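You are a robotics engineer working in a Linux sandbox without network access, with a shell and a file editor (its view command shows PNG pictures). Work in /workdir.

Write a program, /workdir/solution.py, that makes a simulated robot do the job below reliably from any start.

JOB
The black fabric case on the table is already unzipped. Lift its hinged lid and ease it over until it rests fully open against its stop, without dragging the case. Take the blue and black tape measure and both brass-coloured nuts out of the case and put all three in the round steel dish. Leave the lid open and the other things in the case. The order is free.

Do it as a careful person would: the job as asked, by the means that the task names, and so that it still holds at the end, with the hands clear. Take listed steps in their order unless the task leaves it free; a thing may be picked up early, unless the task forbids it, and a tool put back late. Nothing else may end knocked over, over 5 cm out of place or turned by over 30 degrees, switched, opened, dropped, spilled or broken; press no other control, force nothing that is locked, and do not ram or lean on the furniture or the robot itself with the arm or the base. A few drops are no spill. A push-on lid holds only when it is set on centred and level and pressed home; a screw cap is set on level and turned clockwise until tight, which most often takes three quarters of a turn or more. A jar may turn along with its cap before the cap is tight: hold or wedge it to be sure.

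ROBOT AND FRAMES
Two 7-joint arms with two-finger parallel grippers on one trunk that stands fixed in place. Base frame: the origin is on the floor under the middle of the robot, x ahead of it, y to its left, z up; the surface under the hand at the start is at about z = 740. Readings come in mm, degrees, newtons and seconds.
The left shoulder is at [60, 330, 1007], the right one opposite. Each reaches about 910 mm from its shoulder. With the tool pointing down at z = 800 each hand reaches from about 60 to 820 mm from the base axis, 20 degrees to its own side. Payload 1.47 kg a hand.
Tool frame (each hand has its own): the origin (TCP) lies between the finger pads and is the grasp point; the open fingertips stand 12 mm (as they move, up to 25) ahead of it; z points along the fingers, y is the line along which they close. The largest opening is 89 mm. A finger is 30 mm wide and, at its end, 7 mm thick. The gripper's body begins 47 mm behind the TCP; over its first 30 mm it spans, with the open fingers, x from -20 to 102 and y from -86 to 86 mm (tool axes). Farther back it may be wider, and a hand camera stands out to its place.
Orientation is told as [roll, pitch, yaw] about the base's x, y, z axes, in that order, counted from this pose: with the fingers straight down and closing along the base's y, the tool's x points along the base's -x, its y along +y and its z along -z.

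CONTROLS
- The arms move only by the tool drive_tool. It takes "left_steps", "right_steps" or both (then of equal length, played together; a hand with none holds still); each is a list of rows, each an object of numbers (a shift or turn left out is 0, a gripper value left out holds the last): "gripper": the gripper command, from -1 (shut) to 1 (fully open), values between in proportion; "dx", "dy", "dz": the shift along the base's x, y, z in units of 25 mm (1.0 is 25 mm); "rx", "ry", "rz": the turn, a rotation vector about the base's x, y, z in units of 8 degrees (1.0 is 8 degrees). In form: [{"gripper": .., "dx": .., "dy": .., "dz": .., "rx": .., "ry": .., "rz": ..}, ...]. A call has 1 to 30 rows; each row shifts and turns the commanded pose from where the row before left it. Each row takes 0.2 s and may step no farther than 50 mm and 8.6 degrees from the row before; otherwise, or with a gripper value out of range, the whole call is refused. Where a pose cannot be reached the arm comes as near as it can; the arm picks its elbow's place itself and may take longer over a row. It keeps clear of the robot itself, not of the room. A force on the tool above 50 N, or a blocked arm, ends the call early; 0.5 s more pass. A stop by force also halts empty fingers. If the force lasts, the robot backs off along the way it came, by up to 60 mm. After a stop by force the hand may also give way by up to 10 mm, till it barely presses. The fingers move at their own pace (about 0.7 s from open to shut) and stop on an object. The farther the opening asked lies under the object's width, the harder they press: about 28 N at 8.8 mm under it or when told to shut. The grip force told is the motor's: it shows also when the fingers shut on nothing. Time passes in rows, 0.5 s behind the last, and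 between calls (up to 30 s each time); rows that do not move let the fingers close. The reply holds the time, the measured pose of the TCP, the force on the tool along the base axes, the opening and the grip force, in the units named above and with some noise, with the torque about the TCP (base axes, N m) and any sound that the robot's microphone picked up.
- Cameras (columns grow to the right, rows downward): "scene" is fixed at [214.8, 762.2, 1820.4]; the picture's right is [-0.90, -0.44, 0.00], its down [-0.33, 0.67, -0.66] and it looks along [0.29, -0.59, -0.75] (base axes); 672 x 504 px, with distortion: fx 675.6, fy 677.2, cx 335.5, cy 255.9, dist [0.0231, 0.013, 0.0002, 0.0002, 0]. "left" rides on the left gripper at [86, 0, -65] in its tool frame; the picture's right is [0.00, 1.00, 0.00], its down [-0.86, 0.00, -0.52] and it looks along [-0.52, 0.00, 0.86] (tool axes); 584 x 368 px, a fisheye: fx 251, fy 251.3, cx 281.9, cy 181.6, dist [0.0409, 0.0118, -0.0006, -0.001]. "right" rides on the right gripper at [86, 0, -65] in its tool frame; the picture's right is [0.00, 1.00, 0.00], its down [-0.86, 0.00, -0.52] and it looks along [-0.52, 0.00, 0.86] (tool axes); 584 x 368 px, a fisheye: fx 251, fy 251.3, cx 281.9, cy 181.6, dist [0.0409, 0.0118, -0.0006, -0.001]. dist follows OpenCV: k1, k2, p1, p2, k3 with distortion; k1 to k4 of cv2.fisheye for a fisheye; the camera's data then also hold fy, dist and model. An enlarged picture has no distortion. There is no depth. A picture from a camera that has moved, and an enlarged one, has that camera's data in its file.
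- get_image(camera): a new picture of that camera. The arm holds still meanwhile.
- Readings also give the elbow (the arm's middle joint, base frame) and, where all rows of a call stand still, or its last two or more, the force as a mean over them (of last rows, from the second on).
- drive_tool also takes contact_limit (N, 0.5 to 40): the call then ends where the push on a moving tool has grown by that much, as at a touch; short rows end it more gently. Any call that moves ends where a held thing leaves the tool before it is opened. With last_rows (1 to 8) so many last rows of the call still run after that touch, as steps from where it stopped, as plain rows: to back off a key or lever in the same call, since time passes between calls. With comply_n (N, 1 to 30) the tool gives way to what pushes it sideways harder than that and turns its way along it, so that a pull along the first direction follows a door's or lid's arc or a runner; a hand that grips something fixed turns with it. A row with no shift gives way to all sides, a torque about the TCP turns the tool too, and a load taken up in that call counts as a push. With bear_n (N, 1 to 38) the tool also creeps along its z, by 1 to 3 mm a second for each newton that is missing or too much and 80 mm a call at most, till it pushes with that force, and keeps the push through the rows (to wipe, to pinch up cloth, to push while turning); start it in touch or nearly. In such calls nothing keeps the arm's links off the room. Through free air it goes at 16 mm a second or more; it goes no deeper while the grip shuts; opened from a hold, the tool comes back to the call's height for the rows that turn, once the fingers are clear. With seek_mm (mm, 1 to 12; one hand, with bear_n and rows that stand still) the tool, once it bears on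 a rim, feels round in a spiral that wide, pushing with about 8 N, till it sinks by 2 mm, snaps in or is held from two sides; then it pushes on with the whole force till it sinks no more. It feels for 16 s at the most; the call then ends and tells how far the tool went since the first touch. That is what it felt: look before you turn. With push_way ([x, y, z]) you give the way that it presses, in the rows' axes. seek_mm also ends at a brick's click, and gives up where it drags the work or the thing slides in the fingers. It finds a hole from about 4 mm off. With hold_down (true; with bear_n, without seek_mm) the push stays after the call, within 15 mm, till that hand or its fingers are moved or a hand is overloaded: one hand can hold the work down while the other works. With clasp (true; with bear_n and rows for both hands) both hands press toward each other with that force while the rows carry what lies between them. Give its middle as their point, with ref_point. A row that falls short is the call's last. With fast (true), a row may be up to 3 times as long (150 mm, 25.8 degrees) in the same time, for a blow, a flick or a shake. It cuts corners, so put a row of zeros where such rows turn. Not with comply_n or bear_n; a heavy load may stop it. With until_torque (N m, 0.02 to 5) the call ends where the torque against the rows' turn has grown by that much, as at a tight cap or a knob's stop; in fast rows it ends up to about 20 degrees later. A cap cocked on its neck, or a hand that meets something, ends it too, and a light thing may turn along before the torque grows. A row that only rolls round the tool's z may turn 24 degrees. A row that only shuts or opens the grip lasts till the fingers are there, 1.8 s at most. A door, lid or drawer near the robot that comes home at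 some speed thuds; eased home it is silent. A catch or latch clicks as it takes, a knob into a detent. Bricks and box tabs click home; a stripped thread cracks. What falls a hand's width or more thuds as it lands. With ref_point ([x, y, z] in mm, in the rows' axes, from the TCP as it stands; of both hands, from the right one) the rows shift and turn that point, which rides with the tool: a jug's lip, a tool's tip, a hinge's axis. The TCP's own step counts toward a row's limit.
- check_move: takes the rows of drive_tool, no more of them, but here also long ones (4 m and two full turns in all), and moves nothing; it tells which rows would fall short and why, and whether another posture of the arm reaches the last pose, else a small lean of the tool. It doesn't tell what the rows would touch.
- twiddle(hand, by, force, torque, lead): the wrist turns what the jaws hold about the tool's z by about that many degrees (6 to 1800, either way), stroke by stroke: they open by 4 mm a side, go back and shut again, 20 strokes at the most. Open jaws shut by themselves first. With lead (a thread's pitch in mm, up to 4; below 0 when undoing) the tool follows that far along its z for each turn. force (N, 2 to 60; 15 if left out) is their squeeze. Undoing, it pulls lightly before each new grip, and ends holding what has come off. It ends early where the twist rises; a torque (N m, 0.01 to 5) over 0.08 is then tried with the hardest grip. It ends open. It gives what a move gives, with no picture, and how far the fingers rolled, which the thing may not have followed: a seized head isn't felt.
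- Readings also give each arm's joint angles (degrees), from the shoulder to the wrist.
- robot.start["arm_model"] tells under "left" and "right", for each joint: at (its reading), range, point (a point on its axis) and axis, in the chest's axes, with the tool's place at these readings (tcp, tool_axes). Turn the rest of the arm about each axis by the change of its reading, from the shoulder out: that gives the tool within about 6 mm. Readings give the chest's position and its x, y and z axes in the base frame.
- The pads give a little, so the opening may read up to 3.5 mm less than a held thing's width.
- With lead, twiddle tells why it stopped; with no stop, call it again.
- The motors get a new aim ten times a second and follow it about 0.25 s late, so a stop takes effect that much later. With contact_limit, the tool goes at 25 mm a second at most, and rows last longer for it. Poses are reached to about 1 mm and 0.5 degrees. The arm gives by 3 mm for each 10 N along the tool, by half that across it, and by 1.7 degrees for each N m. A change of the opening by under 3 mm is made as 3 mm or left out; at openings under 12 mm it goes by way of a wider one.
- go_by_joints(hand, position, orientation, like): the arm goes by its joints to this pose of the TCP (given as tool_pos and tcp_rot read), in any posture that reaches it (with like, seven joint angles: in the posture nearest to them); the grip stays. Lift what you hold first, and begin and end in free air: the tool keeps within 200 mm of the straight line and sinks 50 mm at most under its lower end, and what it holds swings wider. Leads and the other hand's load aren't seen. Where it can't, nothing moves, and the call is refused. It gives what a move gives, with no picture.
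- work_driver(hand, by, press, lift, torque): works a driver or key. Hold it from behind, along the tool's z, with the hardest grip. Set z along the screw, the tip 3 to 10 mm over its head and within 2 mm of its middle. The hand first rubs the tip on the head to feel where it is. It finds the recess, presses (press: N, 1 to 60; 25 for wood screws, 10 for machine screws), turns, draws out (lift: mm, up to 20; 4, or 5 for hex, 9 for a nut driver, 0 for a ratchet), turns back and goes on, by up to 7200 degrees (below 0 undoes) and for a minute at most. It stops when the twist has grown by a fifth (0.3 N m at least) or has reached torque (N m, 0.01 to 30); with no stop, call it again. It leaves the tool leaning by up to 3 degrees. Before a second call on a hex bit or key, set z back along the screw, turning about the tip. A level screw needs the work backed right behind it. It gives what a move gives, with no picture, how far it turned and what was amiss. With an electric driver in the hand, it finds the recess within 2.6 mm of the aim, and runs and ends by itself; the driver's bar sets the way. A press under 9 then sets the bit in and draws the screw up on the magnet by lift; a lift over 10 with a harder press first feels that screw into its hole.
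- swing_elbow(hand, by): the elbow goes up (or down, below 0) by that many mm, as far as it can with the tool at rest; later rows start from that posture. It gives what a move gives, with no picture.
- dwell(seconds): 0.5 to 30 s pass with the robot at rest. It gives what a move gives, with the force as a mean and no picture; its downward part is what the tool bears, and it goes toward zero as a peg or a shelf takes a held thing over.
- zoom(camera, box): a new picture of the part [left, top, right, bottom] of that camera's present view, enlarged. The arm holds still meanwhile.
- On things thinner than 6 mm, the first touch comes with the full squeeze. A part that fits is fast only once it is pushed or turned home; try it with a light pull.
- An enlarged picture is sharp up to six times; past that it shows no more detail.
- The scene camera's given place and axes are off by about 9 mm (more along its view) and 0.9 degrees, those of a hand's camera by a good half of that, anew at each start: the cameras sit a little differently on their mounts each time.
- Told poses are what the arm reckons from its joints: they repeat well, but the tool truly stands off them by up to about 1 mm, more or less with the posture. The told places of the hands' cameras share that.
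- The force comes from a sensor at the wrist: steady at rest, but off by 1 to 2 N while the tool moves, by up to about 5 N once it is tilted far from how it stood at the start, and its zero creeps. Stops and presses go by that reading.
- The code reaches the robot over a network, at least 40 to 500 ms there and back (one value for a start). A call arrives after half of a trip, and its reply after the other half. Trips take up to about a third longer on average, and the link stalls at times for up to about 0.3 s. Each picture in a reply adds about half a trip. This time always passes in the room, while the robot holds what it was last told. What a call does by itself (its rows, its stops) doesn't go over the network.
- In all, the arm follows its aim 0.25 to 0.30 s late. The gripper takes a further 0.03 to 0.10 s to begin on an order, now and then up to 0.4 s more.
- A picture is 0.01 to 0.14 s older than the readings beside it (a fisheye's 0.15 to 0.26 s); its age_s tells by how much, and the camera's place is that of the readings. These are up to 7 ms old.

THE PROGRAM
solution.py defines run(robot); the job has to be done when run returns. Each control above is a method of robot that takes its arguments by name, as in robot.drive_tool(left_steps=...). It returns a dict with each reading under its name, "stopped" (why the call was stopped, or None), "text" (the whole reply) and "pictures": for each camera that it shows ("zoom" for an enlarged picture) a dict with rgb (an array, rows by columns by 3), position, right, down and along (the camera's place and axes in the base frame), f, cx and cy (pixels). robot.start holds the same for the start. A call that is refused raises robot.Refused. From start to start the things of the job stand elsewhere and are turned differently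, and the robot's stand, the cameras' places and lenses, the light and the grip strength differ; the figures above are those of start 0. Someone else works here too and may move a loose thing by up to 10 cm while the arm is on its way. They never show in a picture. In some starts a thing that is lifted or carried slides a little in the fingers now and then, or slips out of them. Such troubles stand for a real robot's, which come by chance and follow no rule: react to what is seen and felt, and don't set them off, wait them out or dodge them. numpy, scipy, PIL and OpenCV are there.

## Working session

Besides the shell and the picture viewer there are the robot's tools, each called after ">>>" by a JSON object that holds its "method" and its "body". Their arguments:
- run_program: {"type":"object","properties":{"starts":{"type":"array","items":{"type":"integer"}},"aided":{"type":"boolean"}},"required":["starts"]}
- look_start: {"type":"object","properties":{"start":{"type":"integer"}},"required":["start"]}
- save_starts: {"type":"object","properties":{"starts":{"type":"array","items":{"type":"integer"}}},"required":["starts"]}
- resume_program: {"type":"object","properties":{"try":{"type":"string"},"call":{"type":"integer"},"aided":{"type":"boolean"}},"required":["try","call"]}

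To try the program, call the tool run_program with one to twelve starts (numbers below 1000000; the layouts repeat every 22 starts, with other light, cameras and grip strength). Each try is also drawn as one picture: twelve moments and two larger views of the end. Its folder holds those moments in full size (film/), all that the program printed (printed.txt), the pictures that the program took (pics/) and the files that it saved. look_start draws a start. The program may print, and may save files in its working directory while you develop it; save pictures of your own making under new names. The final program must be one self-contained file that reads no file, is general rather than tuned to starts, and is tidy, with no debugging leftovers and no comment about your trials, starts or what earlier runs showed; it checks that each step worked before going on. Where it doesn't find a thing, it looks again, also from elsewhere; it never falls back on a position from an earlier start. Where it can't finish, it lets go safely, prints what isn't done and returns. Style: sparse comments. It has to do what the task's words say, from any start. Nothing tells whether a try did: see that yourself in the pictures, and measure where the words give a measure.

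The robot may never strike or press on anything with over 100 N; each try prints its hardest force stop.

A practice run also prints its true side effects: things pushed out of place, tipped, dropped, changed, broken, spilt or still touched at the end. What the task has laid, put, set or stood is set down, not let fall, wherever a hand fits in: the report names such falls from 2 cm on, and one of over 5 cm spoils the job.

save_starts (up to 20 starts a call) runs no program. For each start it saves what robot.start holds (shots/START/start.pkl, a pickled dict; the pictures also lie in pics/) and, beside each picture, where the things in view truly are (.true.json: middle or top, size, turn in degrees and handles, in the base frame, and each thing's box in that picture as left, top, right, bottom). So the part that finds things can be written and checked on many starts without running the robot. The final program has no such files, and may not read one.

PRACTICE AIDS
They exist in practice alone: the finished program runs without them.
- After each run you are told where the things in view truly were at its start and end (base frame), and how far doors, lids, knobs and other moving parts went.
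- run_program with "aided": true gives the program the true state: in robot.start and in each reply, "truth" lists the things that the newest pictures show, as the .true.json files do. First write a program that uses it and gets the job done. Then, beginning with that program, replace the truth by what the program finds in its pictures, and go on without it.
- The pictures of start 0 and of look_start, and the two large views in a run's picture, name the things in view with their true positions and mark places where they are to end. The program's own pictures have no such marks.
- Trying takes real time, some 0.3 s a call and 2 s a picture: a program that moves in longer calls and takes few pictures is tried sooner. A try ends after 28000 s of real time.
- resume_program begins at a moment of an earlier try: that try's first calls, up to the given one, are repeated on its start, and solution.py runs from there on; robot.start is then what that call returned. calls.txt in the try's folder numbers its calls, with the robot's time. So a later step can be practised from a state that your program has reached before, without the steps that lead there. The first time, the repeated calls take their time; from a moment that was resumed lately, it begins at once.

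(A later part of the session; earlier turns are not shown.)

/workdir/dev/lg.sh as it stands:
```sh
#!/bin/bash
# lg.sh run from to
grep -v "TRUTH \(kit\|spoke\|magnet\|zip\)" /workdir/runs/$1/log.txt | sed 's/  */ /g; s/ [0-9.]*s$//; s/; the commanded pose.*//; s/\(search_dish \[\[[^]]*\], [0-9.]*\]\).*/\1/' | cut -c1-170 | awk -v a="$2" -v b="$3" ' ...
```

>>> {"method": "run_program", "body": {"starts": [40,41,42,43,44,45,46,47,48,49,50,51], "aided": true}}

```text
start 40: the program ran to its end; ended at 224 s after 131 calls; force stops 0; side effects: none; picture: runs/016_start40/film.png
truly, at the start (base frame, mm): case lid middle [726.0, 99.0, 845.0], turned to 49.6 degrees (shut 0.0, open 170.0); tape measure middle [735.0, 140.0, 776.0], turned 10.0 degrees; parts dish middle [269.0, -75.0, 761.0], turned 74.0 degrees; axle nut middle [705.0, 176.0, 748.0], turned -90.0 degrees; axle nut middle [711.0, 101.0, 748.0], turned -70.0 degrees; handlebar display middle [583.0, 319.0, 767.0], turned -90.0 degrees
truly, at the end (base frame, mm): case lid middle [756.0, -40.0, 774.0], turned to 170.0 degrees (shut 0.0, open 170.0); tape measure middle [247.0, -84.0, 787.0], turned -63.0 degrees; parts dish middle [269.0, -75.0, 761.0], turned 74.0 degrees; axle nut middle [272.0, -43.0, 759.0], turned 147.0 degrees; axle nut middle [299.0, -77.0, 759.0], turned -79.0 degrees; plus key middle [566.0, 346.0, 785.0], slid to -0.0 (shut 0.0, open 2.0); power key middle [553.0, 344.0, 771.0], slid to -0.0 (shut 0.0, open 2.0); minus key middle [540.0, 343.0, 757.0], slid to -0.0 (shut 0.0, open 2.0); display lead middle [573.0, 439.0, 752.0]; handlebar display middle [583.0, 319.0, 767.0], turned -90.0 degrees; throttle grip middle [654.0, 431.0, 760.0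], turned to -0.0 degrees (shut 0.0, open 65.0)
truly, parts that move: case lid turns from 0 (shut) to 170 (open) degrees: 49.6 at the start, 49.6 to 170 on the way, 170 at the end; throttle grip turns from 0 (shut) to 65 (open) degrees: -0 at the start, -0 to -0 on the way, -0 at the end; zip slider slides from 0 (shut) to 197 (open) mm: 197 at the start, 197 to 197 on the way, 197 at the end; right clamp band turns from 0 (shut) to 15 (open) degrees: 0 at the start, 0 to 0 on the way, 0 at the end; plus key slides from 0 (shut) to 2 (open) mm: -0 at the start, -0 to -0 on the way, -0 at the end; power key slides from 0 (shut) to 2 (open) mm: -0 at the start, -0 to -0 on the way, -0 at the end; minus key slides from 0 (shut) to 2 (open) mm: -0 at the start, -0 to -0 on the way, -0 at the end; right clamp screw turns from 0 (shut) to 360 (open) degrees: -0 at the start, -0 to -0 on the way, -0 at the end
Done: the lid is open and all three things are in the dish.

start 41: the program ran to its end; ended at 234 s after 142 calls; force stops 0; side effects: none; picture: runs/016_start41/film.png
truly, at the start (base frame, mm): case lid middle [776.0, 99.0, 845.0], turned to 49.6 degrees (shut 0.0, open 170.0); tape measure middle [785.0, 140.0, 776.0], turned 10.0 degrees; parts dish middle [352.0, 20.0, 761.0], turned 72.0 degrees; axle nut middle [755.0, 176.0, 748.0], turned -90.0 degrees; axle nut middle [761.0, 101.0, 748.0], turned -70.0 degrees
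truly, at the end (base frame, mm): case lid middle [806.0, -40.0, 774.0], turned to 170.0 degrees (shut 0.0, open 170.0); tape measure middle [334.0, 6.0, 787.0], turned -46.0 degrees; parts dish middle [352.0, 20.0, 761.0], turned 72.0 degrees; axle nut middle [377.0, 5.0, 759.0], turned -32.0 degrees; axle nut middle [367.0, 54.0, 759.0], turned -166.0 degrees; plus key middle [616.0, 346.0, 785.0], slid to -0.0 (shut 0.0, open 2.0); power key middle [603.0, 344.0, 771.0], slid to -0.0 (shut 0.0, open 2.0); minus key middle [590.0, 343.0, 757.0], slid to -0.0 (shut 0.0, open 2.0); display lead middle [623.0, 439.0, 752.0]; handlebar display middle [633.0, 319.0, 767.0], turned -90.0 degrees
truly, parts that move: case lid turns from 0 (shut) to 170 (open) degrees: 49.6 at the start, 49.6 to 170 on the way, 170 at the end; zip slider slides from 0 (shut) to 197 (open) mm: 197 at the start, 197 to 197 on the way, 197 at the end; right clamp screw turns from 0 (shut) to 360 (open) degrees: -0 at the start, -0 to -0 on the way, -0 at the end; right clamp band turns from 0 (shut) to 15 (open) degrees: 0 at the start, 0 to 0 on the way, 0 at the end; plus key slides from 0 (shut) to 2 (open) mm: -0 at the start, -0 to -0 on the way, -0 at the end; power key slides from 0 (shut) to 2 (open) mm: -0 at the start, -0 to -0 on the way, -0 at the end; minus key slides from 0 (shut) to 2 (open) mm: -0 at the start, -0 to -0 on the way, -0 at the end; left clamp screw turns from 0 (shut) to 360 (open) degrees: 0 at the start, 0 to 0 on the way, 0 at the end
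the nut is not where it was
Done: the lid is open and all three things are in the dish.

start 42: the program ran to its end; ended at 351 s after 219 calls; force stops 0; side effects: none; picture: runs/016_start42/film.png
truly, at the start (base frame, mm): case lid middle [726.0, 49.0, 845.0], turned to 49.6 degrees (shut 0.0, open 170.0); tape measure middle [735.0, 90.0, 776.0], turned 10.0 degrees; parts dish middle [282.0, 72.0, 761.0], turned 45.0 degrees; axle nut middle [705.0, 126.0, 748.0], turned -90.0 degrees; axle nut middle [711.0, 51.0, 748.0], turned -70.0 degrees
truly, at the end (base frame, mm): case lid middle [756.0, -90.0, 774.0], turned to 170.0 degrees (shut 0.0, open 170.0); tape measure middle [263.0, 59.0, 787.0], turned -50.0 degrees; parts dish middle [282.0, 72.0, 761.0], turned 45.0 degrees; axle nut middle [314.0, 66.0, 759.0], turned -33.0 degrees; axle nut middle [293.0, 108.0, 759.0], turned -170.0 degrees; display lead middle [573.0, 389.0, 752.0]; plus key middle [566.0, 296.0, 785.0], slid to -0.0 (shut 0.0, open 2.0); power key middle [553.0, 294.0, 771.0], slid to -0.0 (shut 0.0, open 2.0); minus key middle [540.0, 293.0, 757.0], slid to -0.0 (shut 0.0, open 2.0); handlebar display middle [583.0, 269.0, 767.0], turned -90.0 degrees; cut-off brake middle [618.0, -358.0, 756.0], turned -90.0 degrees
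truly, parts that move: case lid turns from 0 (shut) to 170 (open) degrees: 49.6 at the start, 49.6 to 170 on the way, 170 at the end; minus key slides from 0 (shut) to 2 (open) mm: -0 at the start, -0 to -0 on the way, -0 at the end; power key slides from 0 (shut) to 2 (open) mm: -0 at the start, -0 to -0 on the way, -0 at the end; plus key slides from 0 (shut) to 2 (open) mm: -0 at the start, -0 to -0 on the way, -0 at the end; right clamp screw turns from 0 (shut) to 360 (open) degrees: -0 at the start, -0 to -0 on the way, -0 at the end; zip slider slides from 0 (shut) to 197 (open) mm: 197 at the start, 197 to 197 on the way, 197 at the end; right clamp band turns from 0 (shut) to 15 (open) degrees: 0 at the start, 0 to 0 on the way, 0 at the end; left clamp screw turns from 0 (shut) to 360 (open) degrees: 0 at the start, 0 to 0 on the way, 0 at the end
the nut found no room in the dish
Done: the lid is open and all three things are in the dish.

start 43: the program ran to its end; ended at 259 s after 142 calls; force stops 0; side effects: none; picture: runs/016_start43/film.png
truly, at the start (base frame, mm): case lid middle [776.0, 99.0, 845.0], turned to 49.6 degrees (shut 0.0, open 170.0); tape measure middle [785.0, 140.0, 776.0], turned 10.0 degrees; parts dish middle [449.0, 283.0, 761.0], turned -97.0 degrees; axle nut middle [755.0, 176.0, 748.0], turned -90.0 degrees; axle nut middle [761.0, 101.0, 748.0], turned -70.0 degrees; plus key middle [616.0, 346.0, 785.0], slid to -0.0 (shut 0.0, open 2.0); power key middle [603.0, 344.0, 771.0], slid to -0.0 (shut 0.0, open 2.0); minus key middle [590.0, 343.0, 757.0], slid to -0.0 (shut 0.0, open 2.0); handlebar display middle [633.0, 319.0, 767.0], turned -90.0 degrees
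truly, at the end (base frame, mm): case lid middle [806.0, -40.0, 774.0], turned to 170.0 degrees (shut 0.0, open 170.0); tape measure middle [438.0, 260.0, 787.0], turned -22.0 degrees; parts dish middle [449.0, 283.0, 761.0], turned -97.0 degrees; axle nut middle [444.0, 318.0, 759.0], turned -127.0 degrees; axle nut middle [480.0, 293.0, 759.0], turned -172.0 degrees; plus key middle [616.0, 346.0, 785.0], slid to -0.0 (shut 0.0, open 2.0); power key middle [603.0, 344.0, 771.0], slid to -0.0 (shut 0.0, open 2.0); minus key middle [590.0, 343.0, 757.0], slid to -0.0 (shut 0.0, open 2.0); display lead middle [623.0, 439.0, 752.0]; handlebar display middle [633.0, 319.0, 767.0], turned -90.0 degrees
truly, parts that move: case lid turns from 0 (shut) to 170 (open) degrees: 49.6 at the start, 49.6 to 170 on the way, 170 at the end; plus key slides from 0 (shut) to 2 (open) mm: -0 at the start, -0 to -0 on the way, -0 at the end; power key slides from 0 (shut) to 2 (open) mm: -0 at the start, -0 to -0 on the way, -0 at the end; minus key slides from 0 (shut) to 2 (open) mm: -0 at the start, -0 to -0 on the way, -0 at the end; throttle grip turns from 0 (shut) to 65 (open) degrees: -0 at the start, -0 to -0 on the way, -0 at the end; left clamp screw turns from 0 (shut) to 360 (open) degrees: 0 at the start, 0 to 0 on the way, 0 at the end; right clamp screw turns from 0 (shut) to 360 (open) degrees: -0 at the start, -0 to -0 on the way, -0 at the end; zip slider slides from 0 (shut) to 197 (open) mm: 197 at the start, 197 to 197 on the way, 197 at the end
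the nut is not where it was
Done: the lid is open and all three things are in the dish.

start 44: the program ran to its end; ended at 250 s after 156 calls; force stops 0; side effects: none; picture: runs/016_start44/film.png
truly, at the start (base frame, mm): case lid middle [776.0, 98.0, 845.0], turned to 49.6 degrees (shut 0.0, open 170.0); tape measure middle [785.0, 139.0, 776.0], turned 10.0 degrees; parts dish middle [336.0, 121.0, 761.0], turned -86.0 degrees; axle nut middle [755.0, 176.0, 748.0], turned -90.0 degrees; axle nut middle [761.0, 100.0, 748.0], turned -70.0 degrees; plus key middle [616.0, 346.0, 785.0], slid to -0.0 (shut 0.0, open 2.0); power key middle [603.0, 344.0, 771.0], slid to -0.0 (shut 0.0, open 2.0); minus key middle [590.0, 342.0, 757.0], slid to -0.0 (shut 0.0, open 2.0); handlebar display middle [633.0, 319.0, 767.0], turned -90.0 degrees
truly, at the end (base frame, mm): case lid middle [806.0, -40.0, 774.0], turned to 170.0 degrees (shut 0.0, open 170.0); tape measure middle [322.0, 102.0, 787.0], turned -37.0 degrees; parts dish middle [336.0, 121.0, 761.0], turned -86.0 degrees; axle nut middle [363.0, 128.0, 759.0], turned 156.0 degrees; axle nut middle [329.0, 142.0, 764.0], turned 83.0 degrees; plus key middle [616.0, 346.0, 785.0], slid to -0.0 (shut 0.0, open 2.0); power key middle [603.0, 344.0, 771.0], slid to -0.0 (shut 0.0, open 2.0); minus key middle [590.0, 342.0, 757.0], slid to -0.0 (shut 0.0, open 2.0); display lead middle [623.0, 439.0, 752.0]; handlebar display middle [633.0, 319.0, 767.0], turned -90.0 degrees
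truly, parts that move: case lid turns from 0 (shut) to 170 (open) degrees: 49.6 at the start, 49.6 to 170 on the way, 170 at the end; plus key slides from 0 (shut) to 2 (open) mm: -0 at the start, -0 to -0 on the way, -0 at the end; power key slides from 0 (shut) to 2 (open) mm: -0 at the start, -0 to -0 on the way, -0 at the end; minus key slides from 0 (shut) to 2 (open) mm: -0 at the start, -0 to -0 on the way, -0 at the end; zip slider slides from 0 (shut) to 197 (open) mm: 197 at the start, 197 to 197 on the way, 197 at the end; right clamp screw turns from 0 (shut) to 360 (open) degrees: -0 at the start, -0 to -0 on the way, -0 at the end; right clamp band turns from 0 (shut) to 15 (open) degrees: 0 at the start, 0 to 0 on the way, 0 at the end; left clamp screw turns from 0 (shut) to 360 (open) degrees: 0 at the start, 0 to 0 on the way, 0 at the end
the nut slipped out of the fingers
Done: the lid is open and all three things are in the dish.

start 45: the program ran to its end; ended at 260 s after 141 calls; force stops 0; side effects: none; picture: runs/016_start45/film.png
truly, at the start (base frame, mm): case lid middle [776.0, 99.0, 845.0], turned to 49.6 degrees (shut 0.0, open 170.0); tape measure middle [785.0, 140.0, 776.0], turned 10.0 degrees; parts dish middle [473.0, -108.0, 761.0], turned 40.0 degrees; axle nut middle [755.0, 176.0, 748.0], turned -90.0 degrees; axle nut middle [761.0, 101.0, 748.0], turned -70.0 degrees
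truly, at the end (base frame, mm): case lid middle [806.0, -40.0, 774.0], turned to 170.0 degrees (shut 0.0, open 170.0); tape measure middle [455.0, -123.0, 787.0], turned -47.0 degrees; parts dish middle [473.0, -108.0, 761.0], turned 40.0 degrees; axle nut middle [508.0, -115.0, 759.0], turned 164.0 degrees; axle nut middle [487.0, -75.0, 759.0], turned -168.0 degrees; plus key middle [616.0, 346.0, 785.0], slid to -0.0 (shut 0.0, open 2.0); power key middle [603.0, 344.0, 771.0], slid to -0.0 (shut 0.0, open 2.0); minus key middle [590.0, 343.0, 757.0], slid to -0.0 (shut 0.0, open 2.0); display lead middle [623.0, 439.0, 752.0]; handlebar display middle [633.0, 319.0, 767.0], turned -90.0 degrees
truly, parts that move: case lid turns from 0 (shut) to 170 (open) degrees: 49.6 at the start, 49.6 to 170 on the way, 170 at the end; plus key slides from 0 (shut) to 2 (open) mm: -0 at the start, -0 to -0 on the way, -0 at the end; power key slides from 0 (shut) to 2 (open) mm: -0 at the start, -0 to -0 on the way, -0 at the end; minus key slides from 0 (shut) to 2 (open) mm: -0 at the start, -0 to -0 on the way, -0 at the end; zip slider slides from 0 (shut) to 197 (open) mm: 197 at the start, 197 to 197 on the way, 197 at the end; right clamp band turns from 0 (shut) to 15 (open) degrees: 0 at the start, 0 to 0 on the way, 0 at the end; right clamp screw turns from 0 (shut) to 360 (open) degrees: -0 at the start, -0 to -0 on the way, -0 at the end; left clamp screw turns from 0 (shut) to 360 (open) degrees: 0 at the start, 0 to 0 on the way, 0 at the end
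the nut is not where it was
Done: the lid is open and all three things are in the dish.

start 46: the program ran to its end; ended at 224 s after 141 calls; force stops 0; side effects: none; picture: runs/016_start46/film.png
truly, at the start (base frame, mm): case lid middle [776.0, 99.0, 845.0], turned to 49.6 degrees (shut 0.0, open 170.0); tape measure middle [785.0, 140.0, 776.0], turned 10.0 degrees; parts dish middle [463.0, -33.0, 761.0], turned -92.0 degrees; axle nut middle [755.0, 176.0, 748.0], turned -90.0 degrees; axle nut middle [761.0, 101.0, 748.0], turned -70.0 degrees
truly, at the end (base frame, mm): case lid middle [806.0, -40.0, 774.0], turned to 170.0 degrees (shut 0.0, open 170.0); tape measure middle [446.0, -50.0, 787.0], turned -38.0 degrees; parts dish middle [463.0, -33.0, 761.0], turned -92.0 degrees; axle nut middle [495.0, -42.0, 759.0], turned 136.0 degrees; axle nut middle [477.0, 2.0, 759.0], turned -126.0 degrees; plus key middle [616.0, 346.0, 785.0], slid to -0.0 (shut 0.0, open 2.0); power key middle [603.0, 344.0, 771.0], slid to -0.0 (shut 0.0, open 2.0); minus key middle [590.0, 343.0, 757.0], slid to -0.0 (shut 0.0, open 2.0); display lead middle [623.0, 439.0, 752.0]; handlebar display middle [633.0, 319.0, 767.0], turned -90.0 degrees
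truly, parts that move: case lid turns from 0 (shut) to 170 (open) degrees: 49.6 at the start, 49.6 to 170 on the way, 170 at the end; plus key slides from 0 (shut) to 2 (open) mm: -0 at the start, -0 to -0 on the way, -0 at the end; power key slides from 0 (shut) to 2 (open) mm: -0 at the start, -0 to -0 on the way, -0 at the end; minus key slides from 0 (shut) to 2 (open) mm: -0 at the start, -0 to -0 on the way, -0 at the end; right clamp screw turns from 0 (shut) to 360 (open) degrees: -0 at the start, -0 to -0 on the way, -0 at the end; zip slider slides from 0 (shut) to 197 (open) mm: 197 at the start, 197 to 197 on the way, 197 at the end; left clamp screw turns from 0 (shut) to 360 (open) degrees: 0 at the start, 0 to 0 on the way, 0 at the end; cut-off lever turns from 0 (shut) to 26 (open) degrees: -0 at the start, -0 to -0 on the way, -0 at the end
the nut is not where it was
Done: the lid is open and all three things are in the dish.

start 47: the program ran to its end; ended at 230 s after 131 calls; force stops 0; side effects: none; picture: runs/016_start47/film.png
truly, at the start (base frame, mm): case lid middle [776.0, 98.0, 845.0], turned to 49.6 degrees (shut 0.0, open 170.0); tape measure middle [785.0, 139.0, 776.0], turned 10.0 degrees; parts dish middle [377.0, 166.0, 761.0], turned -115.0 degrees; axle nut middle [755.0, 176.0, 748.0], turned -90.0 degrees; axle nut middle [761.0, 100.0, 748.0], turned -70.0 degrees
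truly, at the end (base frame, mm): case lid middle [806.0, -40.0, 774.0], turned to 170.0 degrees (shut 0.0, open 170.0); tape measure middle [366.0, 144.0, 787.0], turned -27.0 degrees; parts dish middle [377.0, 166.0, 761.0], turned -115.0 degrees; axle nut middle [406.0, 174.0, 759.0], turned -177.0 degrees; axle nut middle [374.0, 206.0, 759.0], turned -147.0 degrees; plus key middle [616.0, 346.0, 785.0], slid to -0.0 (shut 0.0, open 2.0); power key middle [603.0, 344.0, 771.0], slid to -0.0 (shut 0.0, open 2.0); minus key middle [590.0, 342.0, 757.0], slid to -0.0 (shut 0.0, open 2.0); display lead middle [623.0, 439.0, 752.0]; handlebar display middle [633.0, 319.0, 767.0], turned -90.0 degrees
truly, parts that move: case lid turns from 0 (shut) to 170 (open) degrees: 49.6 at the start, 49.6 to 170 on the way, 170 at the end; minus key slides from 0 (shut) to 2 (open) mm: -0 at the start, -0 to -0 on the way, -0 at the end; power key slides from 0 (shut) to 2 (open) mm: -0 at the start, -0 to -0 on the way, -0 at the end; plus key slides from 0 (shut) to 2 (open) mm: -0 at the start, -0 to -0 on the way, -0 at the end; zip slider slides from 0 (shut) to 197 (open) mm: 197 at the start, 197 to 197 on the way, 197 at the end; right clamp screw turns from 0 (shut) to 360 (open) degrees: -0 at the start, -0 to -0 on the way, -0 at the end; right clamp band turns from 0 (shut) to 15 (open) degrees: 0 at the start, 0 to 0 on the way, 0 at the end; left clamp screw turns from 0 (shut) to 360 (open) degrees: 0 at the start, 0 to 0 on the way, 0 at the end
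Done: the lid is open and all three things are in the dish.

start 48: the program ran to its end; ended at 204 s after 130 calls; force stops 0; side effects: none; picture: runs/016_start48/film.png
truly, at the start (base frame, mm): case lid middle [726.0, 98.0, 845.0], turned to 49.6 degrees (shut 0.0, open 170.0); tape measure middle [735.0, 139.0, 776.0], turned 10.0 degrees; parts dish middle [384.0, -97.0, 761.0], turned -23.0 degrees; axle nut middle [705.0, 176.0, 748.0], turned -90.0 degrees; axle nut middle [711.0, 100.0, 748.0], turned -70.0 degrees
truly, at the end (base frame, mm): case lid middle [756.0, -40.0, 774.0], turned to 170.0 degrees (shut 0.0, open 170.0); tape measure middle [366.0, -111.0, 787.0], turned -53.0 degrees; parts dish middle [384.0, -97.0, 761.0], turned -23.0 degrees; axle nut middle [392.0, -62.0, 759.0], turned -160.0 degrees; axle nut middle [411.0, -97.0, 759.0], turned -54.0 degrees; plus key middle [566.0, 346.0, 785.0], slid to -0.0 (shut 0.0, open 2.0); power key middle [553.0, 344.0, 771.0], slid to -0.0 (shut 0.0, open 2.0); minus key middle [540.0, 342.0, 757.0], slid to -0.0 (shut 0.0, open 2.0); display lead middle [573.0, 439.0, 752.0]; handlebar display middle [583.0, 319.0, 767.0], turned -90.0 degrees; throttle grip middle [655.0, 431.0, 760.0], turned to -0.0 degrees (shut 0.0, open 65.0)
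truly, parts that move: case lid turns from 0 (shut) to 170 (open) degrees: 49.6 at the start, 49.6 to 170 on the way, 170 at the end; throttle grip turns from 0 (shut) to 65 (open) degrees: -0 at the start, -0 to -0 on the way, -0 at the end; power key slides from 0 (shut) to 2 (open) mm: -0 at the start, -0 to -0 on the way, -0 at the end; minus key slides from 0 (shut) to 2 (open) mm: -0 at the start, -0 to -0 on the way, -0 at the end; zip slider slides from 0 (shut) to 197 (open) mm: 197 at the start, 197 to 197 on the way, 197 at the end; right clamp screw turns from 0 (shut) to 360 (open) degrees: -0 at the start, -0 to -0 on the way, -0 at the end; right clamp band turns from 0 (shut) to 15 (open) degrees: 0 at the start, 0 to 0 on the way, 0 at the end; plus key slides from 0 (shut) to 2 (open) mm: -0 at the start, -0 to -0 on the way, -0 at the end
Done: the lid is open and all three things are in the dish.

start 49: the program ran to its end; ended at 246 s after 132 calls; force stops 0; side effects: none; picture: runs/016_start49/film.png
truly, at the start (base frame, mm): case lid middle [726.0, 99.0, 845.0], turned to 49.6 degrees (shut 0.0, open 170.0); tape measure middle [735.0, 140.0, 776.0], turned 10.0 degrees; parts dish middle [445.0, 78.0, 761.0], turned 175.0 degrees; axle nut middle [705.0, 176.0, 748.0], turned -90.0 degrees; axle nut middle [711.0, 101.0, 748.0], turned -70.0 degrees
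truly, at the end (base frame, mm): case lid middle [756.0, -39.0, 774.0], turned to 170.0 degrees (shut 0.0, open 170.0); tape measure middle [430.0, 61.0, 787.0], turned -33.0 degrees; parts dish middle [445.0, 78.0, 761.0], turned 175.0 degrees; axle nut middle [432.0, 106.0, 759.0], turned 161.0 degrees; axle nut middle [475.0, 92.0, 759.0], turned -34.0 degrees; plus key middle [566.0, 346.0, 785.0], slid to -0.0 (shut 0.0, open 2.0); power key middle [553.0, 344.0, 771.0], slid to -0.0 (shut 0.0, open 2.0); minus key middle [540.0, 343.0, 757.0], slid to -0.0 (shut 0.0, open 2.0); display lead middle [573.0, 439.0, 752.0]; handlebar display middle [583.0, 319.0, 767.0], turned -90.0 degrees; throttle grip middle [654.0, 431.0, 760.0], turned to -0.0 degrees (shut 0.0, open 65.0)
truly, parts that move: case lid turns from 0 (shut) to 170 (open) degrees: 49.6 at the start, 49.6 to 170 on the way, 170 at the end; plus key slides from 0 (shut) to 2 (open) mm: -0 at the start, -0 to -0 on the way, -0 at the end; power key slides from 0 (shut) to 2 (open) mm: -0 at the start, -0 to -0 on the way, -0 at the end; minus key slides from 0 (shut) to 2 (open) mm: -0 at the start, -0 to -0 on the way, -0 at the end; right clamp screw turns from 0 (shut) to 360 (open) degrees: -0 at the start, -0 to -0 on the way, -0 at the end; left clamp screw turns from 0 (shut) to 360 (open) degrees: 0 at the start, 0 to 0 on the way, 0 at the end; zip slider slides from 0 (shut) to 197 (open) mm: 197 at the start, 197 to 197 on the way, 197 at the end; right clamp band turns from 0 (shut) to 15 (open) degrees: 0 at the start, 0 to 0 on the way, 0 at the end
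Done: the lid is open and all three things are in the dish.

start 50: the program ran to its end; ended at 214 s after 131 calls; force stops 0; side effects: none; picture: runs/016_start50/film.png
truly, at the start (base frame, mm): case lid middle [726.0, 98.0, 845.0], turned to 49.6 degrees (shut 0.0, open 170.0); tape measure middle [735.0, 139.0, 776.0], turned 10.0 degrees; parts dish middle [367.0, -63.0, 761.0], turned 29.0 degrees; axle nut middle [705.0, 176.0, 748.0], turned -90.0 degrees; axle nut middle [711.0, 100.0, 748.0], turned -70.0 degrees
truly, at the end (base frame, mm): case lid middle [756.0, -40.0, 774.0], turned to 170.0 degrees (shut 0.0, open 170.0); tape measure middle [350.0, -77.0, 787.0], turned -52.0 degrees; parts dish middle [367.0, -63.0, 761.0], turned 29.0 degrees; axle nut middle [363.0, -33.0, 759.0], turned 159.0 degrees; axle nut middle [397.0, -61.0, 759.0], turned -52.0 degrees; plus key middle [566.0, 346.0, 785.0], slid to -0.0 (shut 0.0, open 2.0); power key middle [553.0, 344.0, 771.0], slid to -0.0 (shut 0.0, open 2.0); minus key middle [540.0, 342.0, 757.0], slid to -0.0 (shut 0.0, open 2.0); display lead middle [573.0, 439.0, 752.0]; handlebar display middle [583.0, 319.0, 767.0], turned -90.0 degrees; throttle grip middle [655.0, 431.0, 760.0], turned to -0.0 degrees (shut 0.0, open 65.0)
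truly, parts that move: case lid turns from 0 (shut) to 170 (open) degrees: 49.6 at the start, 49.6 to 170 on the way, 170 at the end; plus key slides from 0 (shut) to 2 (open) mm: -0 at the start, -0 to -0 on the way, -0 at the end; power key slides from 0 (shut) to 2 (open) mm: -0 at the start, -0 to -0 on the way, -0 at the end; minus key slides from 0 (shut) to 2 (open) mm: -0 at the start, -0 to -0 on the way, -0 at the end; throttle grip turns from 0 (shut) to 65 (open) degrees: -0 at the start, -0 to -0 on the way, -0 at the end; zip slider slides from 0 (shut) to 197 (open) mm: 197 at the start, 197 to 197 on the way, 197 at the end; right clamp screw turns from 0 (shut) to 360 (open) degrees: -0 at the start, -0 to -0 on the way, -0 at the end; right clamp band turns from 0 (shut) to 15 (open) degrees: 0 at the start, 0 to 0 on the way, 0 at the end
Done: the lid is open and all three things are in the dish.

start 51: the program ran to its end; ended at 238 s after 131 calls; force stops 0; side effects: none; picture: runs/016_start51/film.png
truly, at the start (base frame, mm): case lid middle [776.0, 98.0, 845.0], turned to 49.6 degrees (shut 0.0, open 170.0); tape measure middle [785.0, 139.0, 776.0], turned 10.0 degrees; parts dish middle [411.0, 292.0, 761.0], turned -121.0 degrees; axle nut middle [755.0, 176.0, 748.0], turned -90.0 degrees; axle nut middle [761.0, 100.0, 748.0], turned -70.0 degrees
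truly, at the end (base frame, mm): case lid middle [806.0, -39.0, 774.0], turned to 170.0 degrees (shut 0.0, open 170.0); tape measure middle [401.0, 315.0, 787.0], turned 24.0 degrees; parts dish middle [411.0, 292.0, 761.0], turned -121.0 degrees; axle nut middle [439.0, 279.0, 759.0], turned -98.0 degrees; axle nut middle [402.0, 252.0, 759.0], turned 8.0 degrees; plus key middle [616.0, 346.0, 785.0], slid to -0.0 (shut 0.0, open 2.0); power key middle [603.0, 344.0, 771.0], slid to -0.0 (shut 0.0, open 2.0); minus key middle [590.0, 342.0, 757.0], slid to -0.0 (shut 0.0, open 2.0); display lead middle [623.0, 439.0, 752.0]; handlebar display middle [633.0, 319.0, 767.0], turned -90.0 degrees
truly, parts that move: case lid turns from 0 (shut) to 170 (open) degrees: 49.6 at the start, 49.6 to 170 on the way, 170 at the end; minus key slides from 0 (shut) to 2 (open) mm: -0 at the start, -0 to -0 on the way, -0 at the end; power key slides from 0 (shut) to 2 (open) mm: -0 at the start, -0 to -0 on the way, -0 at the end; plus key slides from 0 (shut) to 2 (open) mm: -0 at the start, -0 to -0 on the way, -0 at the end; throttle grip turns from 0 (shut) to 65 (open) degrees: -0 at the start, -0 to -0 on the way, -0 at the end; zip slider slides from 0 (shut) to 197 (open) mm: 197 at the start, 197 to 197 on the way, 197 at the end; right clamp screw turns from 0 (shut) to 360 (open) degrees: -0 at the start, -0 to -0 on the way, -0 at the end; right clamp band turns from 0 (shut) to 15 (open) degrees: 0 at the start, 0 to 0 on the way, 0 at the end
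Done: the lid is open and all three things are in the dish.
```

```bash
cd /workdir/dev; ./lg.sh 016_start42 13 34 | cut -c1-150
```

```text
 PIC 13 left find_in_case-look_at
 track_case Fit([718.2, 90.2, 11.8, 169.8] s0.75)
 nuts_in [[nut[711.1, 51.0, 748.5], True], [nut[705.3, 125.4, 748.5], True]]
 nuts_in [[nut[711.1, 51.0, 748.5], True], [nut[705.3, 125.4, 748.5], True]]
 plan_grasp Grasp([711.7, 50.7, 769.6] swing[-2.0, -4.0, 0.0] head-23 o44 c3.0 0.001)
[pick_up-approach] t137.2 left [712.1, 50.9, 845.4] [0.0, 3.9, 156.9] F[0.4, 0.1, 0.4] w43.9 q[56.0, 65.7, 2.8]
 PIC 14 left approach-aim
 nuts_in [[nut[712.5, 50.1, 748.5], True], [nut[706.6, 123.8, 748.5], True]]
[pick_up-approach] t140.0 left [712.4, 49.6, 794.6] [0.0, 3.8, 156.9] F[0.3, 0.1, 0.0] w43.9 q[58.2, 60.1, 3.1]
 PIC 15 left approach-aim
 nuts_in [[nut[712.2, 50.3, 748.5], True], [nut[706.6, 124.7, 748.5], True]]
[pick_up-get_around] t143.0 left [713.8, 50.3, 772.2] [0.1, 3.9, 156.9] F[-0.1, 0.5, 0.3] w43.9 q[58.0, 58.1, 3.0]
[pick_up-get_around] t145.7 left [713.6, 50.1, 767.6] [0.0, 3.8, 156.9] F[0.4, 0.4, 0.9] w43.9 q[58.0, 57.7, 3.1] stopped in row 10 (left hand): TOUCH
 lower -2.00
[pick_up-get_around] t146.8 left [713.5, 50.1, 769.8] [0.1, 3.9, 156.9] F[0.1, 0.3, 0.0] w43.9 q[58.2, 57.8, 3.0]
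 PIC 16 left pick_up-get_around
 nuts_in [[nut[712.5, 50.1, 748.5], True], [nut[711.2, 121.5, 748.5], False]]
[pick_up-lift] t149.4 left [713.7, 50.3, 769.6] [-0.1, 4.0, 156.9] F[0.3, 0.2, 0.1] w19.2 q[58.5, 57.4, 3.2]
[pick_up-lift] t150.9 left [713.2, 49.9, 785.1] [-0.1, 4.1, 156.9] F[0.2, 0.0, -0.2] w19.2 q[58.5, 58.8, 3.1]
 plan_set_down [[292.4, 103.9, 780.1], ..]
 plan_carry [[421.3, 87.4, 836.6], [350.2, 96.5, 820.2], [292.4, 103.9, 820.2]]
[set_down-carry] t153.4 left [713.1, 50.3, 836.0] [0.0, 4.0, 156.9] F[0.1, 0.5, -0.8] w19.2 q[56.4, 64.6, 2.8]
[set_down-carry] t157.1 left [421.3, 87.9, 836.5] [0.0, 4.1, 70.7] F[0.2, -0.1, 0.1] w19.2 q[135.5, 39.0, -78.5]
[set_down-carry] t158.7 left [349.3, 96.2, 819.9] [-0.1, 4.1, 70.6] F[0.4, -0.1, -0.7] w19.2 q[149.2, 33.8, -81.0]
[set_down-carry] t159.9 left [292.9, 104.5, 820.2] [-0.1, 4.0, 70.6] F[0.1, 0.1, -0.4] w19.2 q[158.3, 34.7, -83.5]
 PIC 17 left set_down
 TRUTH axle nut [294.0, 107.0, 799.0] -170.0 2 [794.0, 805.0]
 fit_dish Fit([282.5, 71.4] s0.79)
[set_down] t162.0 left [291.2, 103.4, 820.2] [-0.1, 4.1, 70.6] F[-0.1, 0.2, -0.1] w19.2 q[158.4, 34.7, -83.3]
[set_down] t164.7 left [292.5, 105.0, 783.8] [-0.4, 3.8, 70.6] F[0.1, 0.1, 0.1] w19.2 q[160.0, 24.8, -80.5]
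[set_down] t166.5 left [292.4, 105.2, 780.7] [-0.4, 3.8, 70.6] F[0.1, 0.2, 0.4] w19.2 q[160.1, 23.9, -80.1] stopped in row 6 (left hand): TOUCH
 lower 0.60
[set_down] t168.0 left [292.4, 105.2, 780.7] [-0.4, 3.8, 70.6] F[0.5, 0.4, 0.0] w29.5 q[160.1, 23.9, -80.1]
[set_down] t169.9 left [291.7, 105.0, 865.7] [-0.5, 3.8, 70.6] F[0.0, 0.2, 0.3] w29.5 q[155.8, 45.5, -83.5]
[take_stock] t170.8 left [292.2, 104.8, 880.2] [-0.3, 3.7, 71.1] F[0.3, 0.2, 0.3] w29.5 q[154.5, 48.9, -83.0]
[take_stock] t173.3 left [234.6, 127.0, 931.7] [0.1, 9.9, 130.7] F[0.1, 0.7, 0.1] w88.8 q[162.9, 66.0, -30.0]
 PIC 18 left take_stock
 TRUTH axle nut [293.0, 108.0, 759.0] -170.0 0 [754.0, 765.0]
 search_dish [[[284.9, 73.2], 0.80]
 fit_dish Fit([282.7, 71.3] s0.97)
 tape [tape[262.7, 58.7, 787.0] n-140 z[0.0, 1.0, 0.0], 0.93]
 nuts_in [[nut[293.9, 106.7, 759.0], True]]
 stock None [tape[262.7, 58.7, 787.0] n-140 z[0.0, 1.0, 0.0], nut[293.9, 106.7, 759.0]]
[find_in_case-look_at] t178.2 left [662.4, 109.6, 918.8] [0.0, 20.0, 160.0] F[0.3, 0.3, -0.1] w88.8 q[101.3, 39.1, 19.1]
 PIC 19 left find_in_case-look_at
 track_case Fit([717.9, 90.7, 11.8, 169.7] s0.75)
 nuts_in [[nut[705.2, 126.0, 748.5], True]]
 nuts_in [[nut[705.2, 126.0, 748.5], True]]
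 plan_grasp Grasp([705.2, 126.0, 768.5] swing[0.0, -0.0, 0.0] head-18 o44 c1.0 0.002)
[pick_up-approach] t181.5 left [705.0, 125.8, 844.1] [-0.2, 0.1, 162.6] F[0.1, 0.3, 0.2] w43.6 q[63.8, 69.9, 13.3]
 PIC 20 left approach-aim
 nuts_in [[nut[706.1, 125.8, 748.5], True]]
[pick_up-approach] t184.3 left [706.8, 125.6, 793.9] [0.2, -0.2, 162.1] F[-0.1, 0.1, 0.0] w43.6 q[64.6, 65.2, 13.1]
 PIC 21 left approach-aim
 nuts_in [[nut[705.9, 125.5, 748.5], True]]
[pick_up-get_around] t187.4 left [705.8, 126.0, 771.1] [-0.2, 0.2, 162.6] F[0.4, -0.2, 0.6] w43.6 q[66.3, 62.0, 14.2]
[pick_up-get_around] t189.9 left [706.0, 126.0, 766.7] [-0.1, 0.2, 162.7] F[0.5, 0.0, 1.1] w43.6 q[66.2, 61.6, 14.2] stopped in row 9 (left hand): TOU
 lower -1.84
[pick_up-get_around] t191.0 left [706.0, 126.0, 768.9] [-0.1, 0.2, 162.6] F[0.1, 0.1, 0.4] w43.6 q[66.3, 61.7, 14.2]
 PIC 22 left pick_up-get_around
 nuts_in [[nut[706.4, 125.5, 748.5], True]]
[pick_up-lift] t193.8 left [706.1, 126.0, 768.8] [-0.1, 0.2, 162.6] F[0.2, -0.1, 0.5] w19.2 q[66.3, 61.7, 14.2]
[pick_up-lift] t195.1 left [705.9, 126.1, 783.5] [-0.1, 0.2, 162.7] F[0.3, 0.1, 0.0] w19.2 q[66.1, 63.1, 13.9]
 plan_set_down [[316.8, 69.3, 779.3], ..]
 plan_carry [[445.4, 88.0, 835.8], [352.3, 74.4, 819.4], [316.8, 69.3, 819.4]]
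[set_down-carry] t197.7 left [705.6, 125.8, 835.8] [-0.1, 0.2, 162.6] F[0.0, 0.1, -0.1] w19.2 q[64.4, 68.5, 12.8]
[set_down-carry] t201.2 left [445.3, 88.6, 835.1] [0.0, 0.2, 175.7] F[0.1, 0.4, 0.0] w19.2 q[130.4, 41.6, 36.8]
[set_down-carry] t202.9 left [352.1, 74.6, 820.1] [0.0, 0.2, 175.6] F[0.1, 0.5, -0.1] w19.2 q[145.2, 35.3, 36.0]
[set_down-carry] t204.0 left [317.2, 69.0, 820.1] [-0.4, 0.1, 176.1] F[0.0, 0.4, 0.0] w19.2 q[149.0, 35.6, 35.6]
 PIC 23 left set_down
 TRUTH axle nut [317.0, 69.0, 800.0] -63.0 0 [794.0, 805.0]
 fit_dish Fit([282.1, 71.8] s0.41)
[set_down-take_stock] t206.2 left [317.4, 68.1, 880.5] [-0.4, 0.1, 176.1] F[0.3, 0.2, -0.1] w19.2 q[144.8, 49.2, 27.8]
[set_down-take_stock] t208.3 left [233.4, 127.9, 929.5] [0.2, 10.2, 130.4] F[0.2, 0.4, -0.1] w19.2 q[164.8, 59.6, -20.5]
 PIC 24 left set_down-take_stock
 TRUTH axle nut [237.0, 125.0, 910.0] -109.0 10 [902.0, 917.0]
 search_dish [[[284.7, 73.3], 0.82]
 fit_dish Fit([283.0, 71.3] s0.99)
 tape [tape[263.0, 58.5, 787.0] n-140 z[0.0, 1.0, 0.0], 0.93]
 nuts_in [[nut[294.1, 106.9, 759.0], True]]
 stock None [tape[263.0, 58.5, 787.0] n-140 z[0.0, 1.0, 0.0], nut[294.1, 106.9, 759.0]]
 plan_set_down [[317.1, 69.3, 779.3], ..]
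 plan_carry [[266.9, 156.7, 835.8], [273.9, 144.6, 819.4], [317.1, 69.3, 819.4]]
[set_down-carry] t212.2 left [266.7, 157.0, 835.9] [0.1, 0.2, 175.7] F[0.2, 0.1, 0.0] w19.2 q[165.5, 45.8, 13.7]
[set_down-carry] t213.3 left [273.8, 144.2, 819.5] [-0.4, 0.0, 175.6] F[0.0, 0.5, 0.2] w19.2 q[163.7, 40.1, 16.2]
[set_down-carry] t215.0 left [317.8, 69.1, 820.4] [0.0, 0.0, 175.7] F[0.0, 0.1, -0.1] w19.2 q[149.1, 35.6, 33.1]
 PIC 25 left set_down
 fit_dish Fit([282.0, 71.7] s0.41)
[set_down-take_stock] t217.3 left [317.3, 69.7, 879.3] [0.0, 0.0, 175.8] F[0.3, 0.7, 0.2] w19.2 q[145.2, 49.1, 26.1]
[set_down-take_stock] t219.4 left [235.3, 126.9, 930.5] [-0.1, 10.2, 130.8] F[0.4, 0.2, -0.1] w19.2 q[164.3, 60.2, -21.4]
 PIC 26 left set_down-take_stock
 search_dish [[[285.0, 73.3], 0.84]
 fit_dish Fit([283.0, 71.3] s0.95)
 tape [tape[260.8, 61.0, 790.5] n38 z[1.0, 0.02, -0.03], 0.90]
 nuts_in [[nut[294.2, 106.8, 759.0], True]]
 stock None [tape[260.8, 61.0, 790.5] n38 z[1.0, 0.02, -0.03], nut[294.2, 106.8, 759.0]]
 plan_set_down [[317.0, 69.3, 779.3], ..]
 plan_carry [[267.5, 155.8, 835.8], [274.4, 143.9, 819.4], [317.0, 69.3, 819.4]]
[set_down-carry] t223.3 left [267.7, 155.6, 837.2] [0.0, 0.3, 175.7] F[-0.1, 0.2, 0.1] w19.2 q[165.0, 46.7, 12.4]
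[set_down-carry] t224.5 left [274.5, 143.9, 818.7] [0.0, 0.2, 175.7] F[0.1, 0.6, 0.1] w19.2 q[163.8, 40.1, 14.3]
[set_down-carry] t226.2 left [316.9, 68.9, 819.2] [-0.1, 0.1, 175.8] F[0.0, 0.2, -0.3] w19.2 q[149.1, 35.5, 32.4]
 PIC 27 left set_down
 fit_dish Fit([282.0, 71.9] s0.42)
[set_down-take_stock] t228.5 left [316.8, 69.3, 880.2] [-0.1, 0.1, 175.8] F[0.0, 0.2, -0.2] w19.2 q[145.0, 49.8, 24.9]
[set_down-take_stock] t230.6 left [235.2, 127.3, 931.5] [0.0, 9.9, 130.9] F[0.4, 0.2, -0.1] w19.2 q[163.9, 61.1, -22.3]
 PIC 28 left set_down-take_stock
 search_dish [[[279.0, 73.3], 0.81]
 fit_dish Fit([282.7, 71.4] s0.93)
 tape [tape[260.8, 60.7, 790.1] n39 z[1.0, 0.01, -0.02], 0.89]
 nuts_in [[nut[293.9, 106.7, 759.0], True]]
 stock None [tape[260.8, 60.7, 790.1] n39 z[1.0, 0.01, -0.02], nut[293.9, 106.7, 759.0]]
 plan_set_down [[316.7, 69.3, 779.3], ..]
 plan_carry [[266.3, 156.0, 835.8], [273.3, 144.1, 819.4], [316.7, 69.3, 819.4]]
[set_down-carry] t234.7 left [266.6, 155.8, 835.8] [-0.2, 0.5, 175.6] F[0.3, 0.8, -0.2] w19.2 q[165.2, 46.8, 11.7]
[set_down-carry] t235.8 left [274.0, 144.9, 819.6] [-0.1, -0.1, 175.6] F[0.2, 0.5, -0.1] w19.2 q[163.6, 41.3, 13.0]
[set_down-carry] t237.6 left [316.0, 67.9, 819.7] [0.0, 0.4, 176.0] F[0.0, 0.4, -0.1] w19.2 q[149.3, 35.5, 31.3]
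 PIC 29 left set_down
 fit_dish Fit([281.8, 71.8] s0.47)
[set_down-take_stock] t239.8 left [316.0, 68.5, 880.0] [0.0, 0.4, 176.0] F[0.1, 0.5, -0.2] w19.2 q[145.1, 50.1, 23.4]
[set_down-take_stock] t241.9 left [234.9, 128.3, 931.0] [-0.1, 9.9, 130.4] F[0.2, 0.4, 0.0] w19.2 q[163.9, 61.7, -24.1]
 PIC 30 left set_down-take_stock
 search_dish [[[284.7, 73.4], 0.81]
 fit_dish Fit([282.9, 71.3] s0.94)
 tape [tape[262.8, 58.9, 787.0] n-140 z[0.0, 1.0, 0.0], 0.92]
 nuts_in [[nut[293.9, 106.6, 759.0], True]]
 stock None [tape[262.8, 58.9, 787.0] n-140 z[0.0, 1.0, 0.0], nut[293.9, 106.6, 759.0]]
 plan_set_down [[317.0, 69.2, 779.3], ..]
 plan_carry [[267.4, 156.6, 835.8], [274.2, 144.6, 819.4], [317.0, 69.2, 819.4]]
[set_down-carry] t245.8 left [267.2, 156.8, 836.7] [-0.2, 0.0, 175.6] F[0.1, 0.4, 0.1] w19.2 q[164.8, 47.8, 10.8]
[set_down-carry] t246.9 left [274.7, 144.6, 819.4] [-0.1, 0.6, 176.0] F[0.2, 0.5, -0.3] w19.2 q[163.8, 41.4, 12.1]
[set_down-carry] t248.6 left [316.4, 69.1, 819.5] [0.0, -0.1, 176.0] F[0.4, 0.2, 0.0] w19.2 q[149.0, 36.2, 29.4]
 PIC 31 left set_down
 fit_dish Fit([282.0, 71.9] s0.43)
[set_down-take_stock] t250.9 left [316.0, 69.3, 879.9] [0.1, -0.1, 176.0] F[0.2, 0.1, -0.2] w19.2 q[144.9, 50.8, 22.5]
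[set_down-take_stock] t252.9 left [235.4, 126.3, 930.2] [-0.2, 10.3, 130.3] F[0.3, -0.1, 0.2] w19.2 q[164.0, 61.5, -24.6]
 PIC 32 left set_down-take_stock
 search_dish [[[284.9, 73.3], 0.85]
 fit_dish Fit([282.9, 71.3] s0.96)
 tape [tape[261.3, 60.6, 790.4] n39 z[1.0, 0.02, -0.02], 0.90]
 nuts_in [[nut[294.0, 106.7, 759.0], True]]
 stock None [tape[261.3, 60.6, 790.4] n39 z[1.0, 0.02, -0.02], nut[294.0, 106.7, 759.0]]
[put_back] t260.5 left [706.5, 126.5, 800.2] [-0.4, 0.2, 162.5] F[-0.1, 0.1, 0.2] w19.2 q[66.1, 63.0, 10.1]
[put_back] t262.9 left [706.4, 125.6, 770.5] [0.0, 0.4, 163.1] F[0.1, 0.2, -0.2] w19.2 q[67.0, 59.6, 10.8]
[put_back] t264.9 left [706.1, 126.1, 768.5] [0.0, 0.3, 163.1] F[-0.3, 0.5, 0.9] w19.2 q[67.1, 59.4, 10.8] stopped in row 7 (left hand): TOUCH
 lower -0.30
[put_back] t266.4 left [706.2, 126.1, 768.6] [0.0, 0.3, 163.1] F[0.0, -0.1, 0.4] w28.8 q[67.1, 59.4, 10.8]
[put_back] t268.3 left [706.2, 125.5, 854.4] [0.0, 0.4, 163.1] F[0.1, -0.1, -0.1] w28.8 q[63.7, 68.6, 9.4]
SAY the nut found no room in the dish
[find_in_case-look_at] t269.3 left [706.1, 125.8, 880.7] [0.0, 0.5, 163.1] F[-0.2, 0.3, 0.4] w28.8 q[61.6, 71.8, 8.9]
[find_in_case-look_at] t270.6 left [662.9, 112.9, 917.2] [-0.1, 19.5, 159.7] F[0.4, 0.5, 0.3] w88.8 q[101.7, 37.1, 11.3]
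 PIC 33 left find_in_case-look_at
 track_case Fit([718.3, 90.5, 11.8, 169.7] s0.78)
 nuts_in [[nut[706.9, 125.0, 748.5], True]]
 nuts_in [[nut[706.9, 125.0, 748.5], True]]
 plan_grasp Grasp([706.9, 125.0, 768.5] swing[0.0, -0.0, 0.0] head-48 o44 c1.5 0.000)
[pick_up-approach] t274.1 left [706.2, 124.2, 843.8] [0.0, 0.2, 132.6] F[0.0, -0.2, 0.3] w43.9 q[63.6, 68.5, -19.4]
 PIC 34 left approach-aim
 nuts_in [[nut[708.2, 124.1, 748.5], True]]
[pick_up-approach] t277.0 left [708.6, 123.4, 793.6] [-0.2, -0.3, 132.6] F[-0.1, 0.2, 0.3] w43.9 q[63.9, 64.1, -18.8]
```

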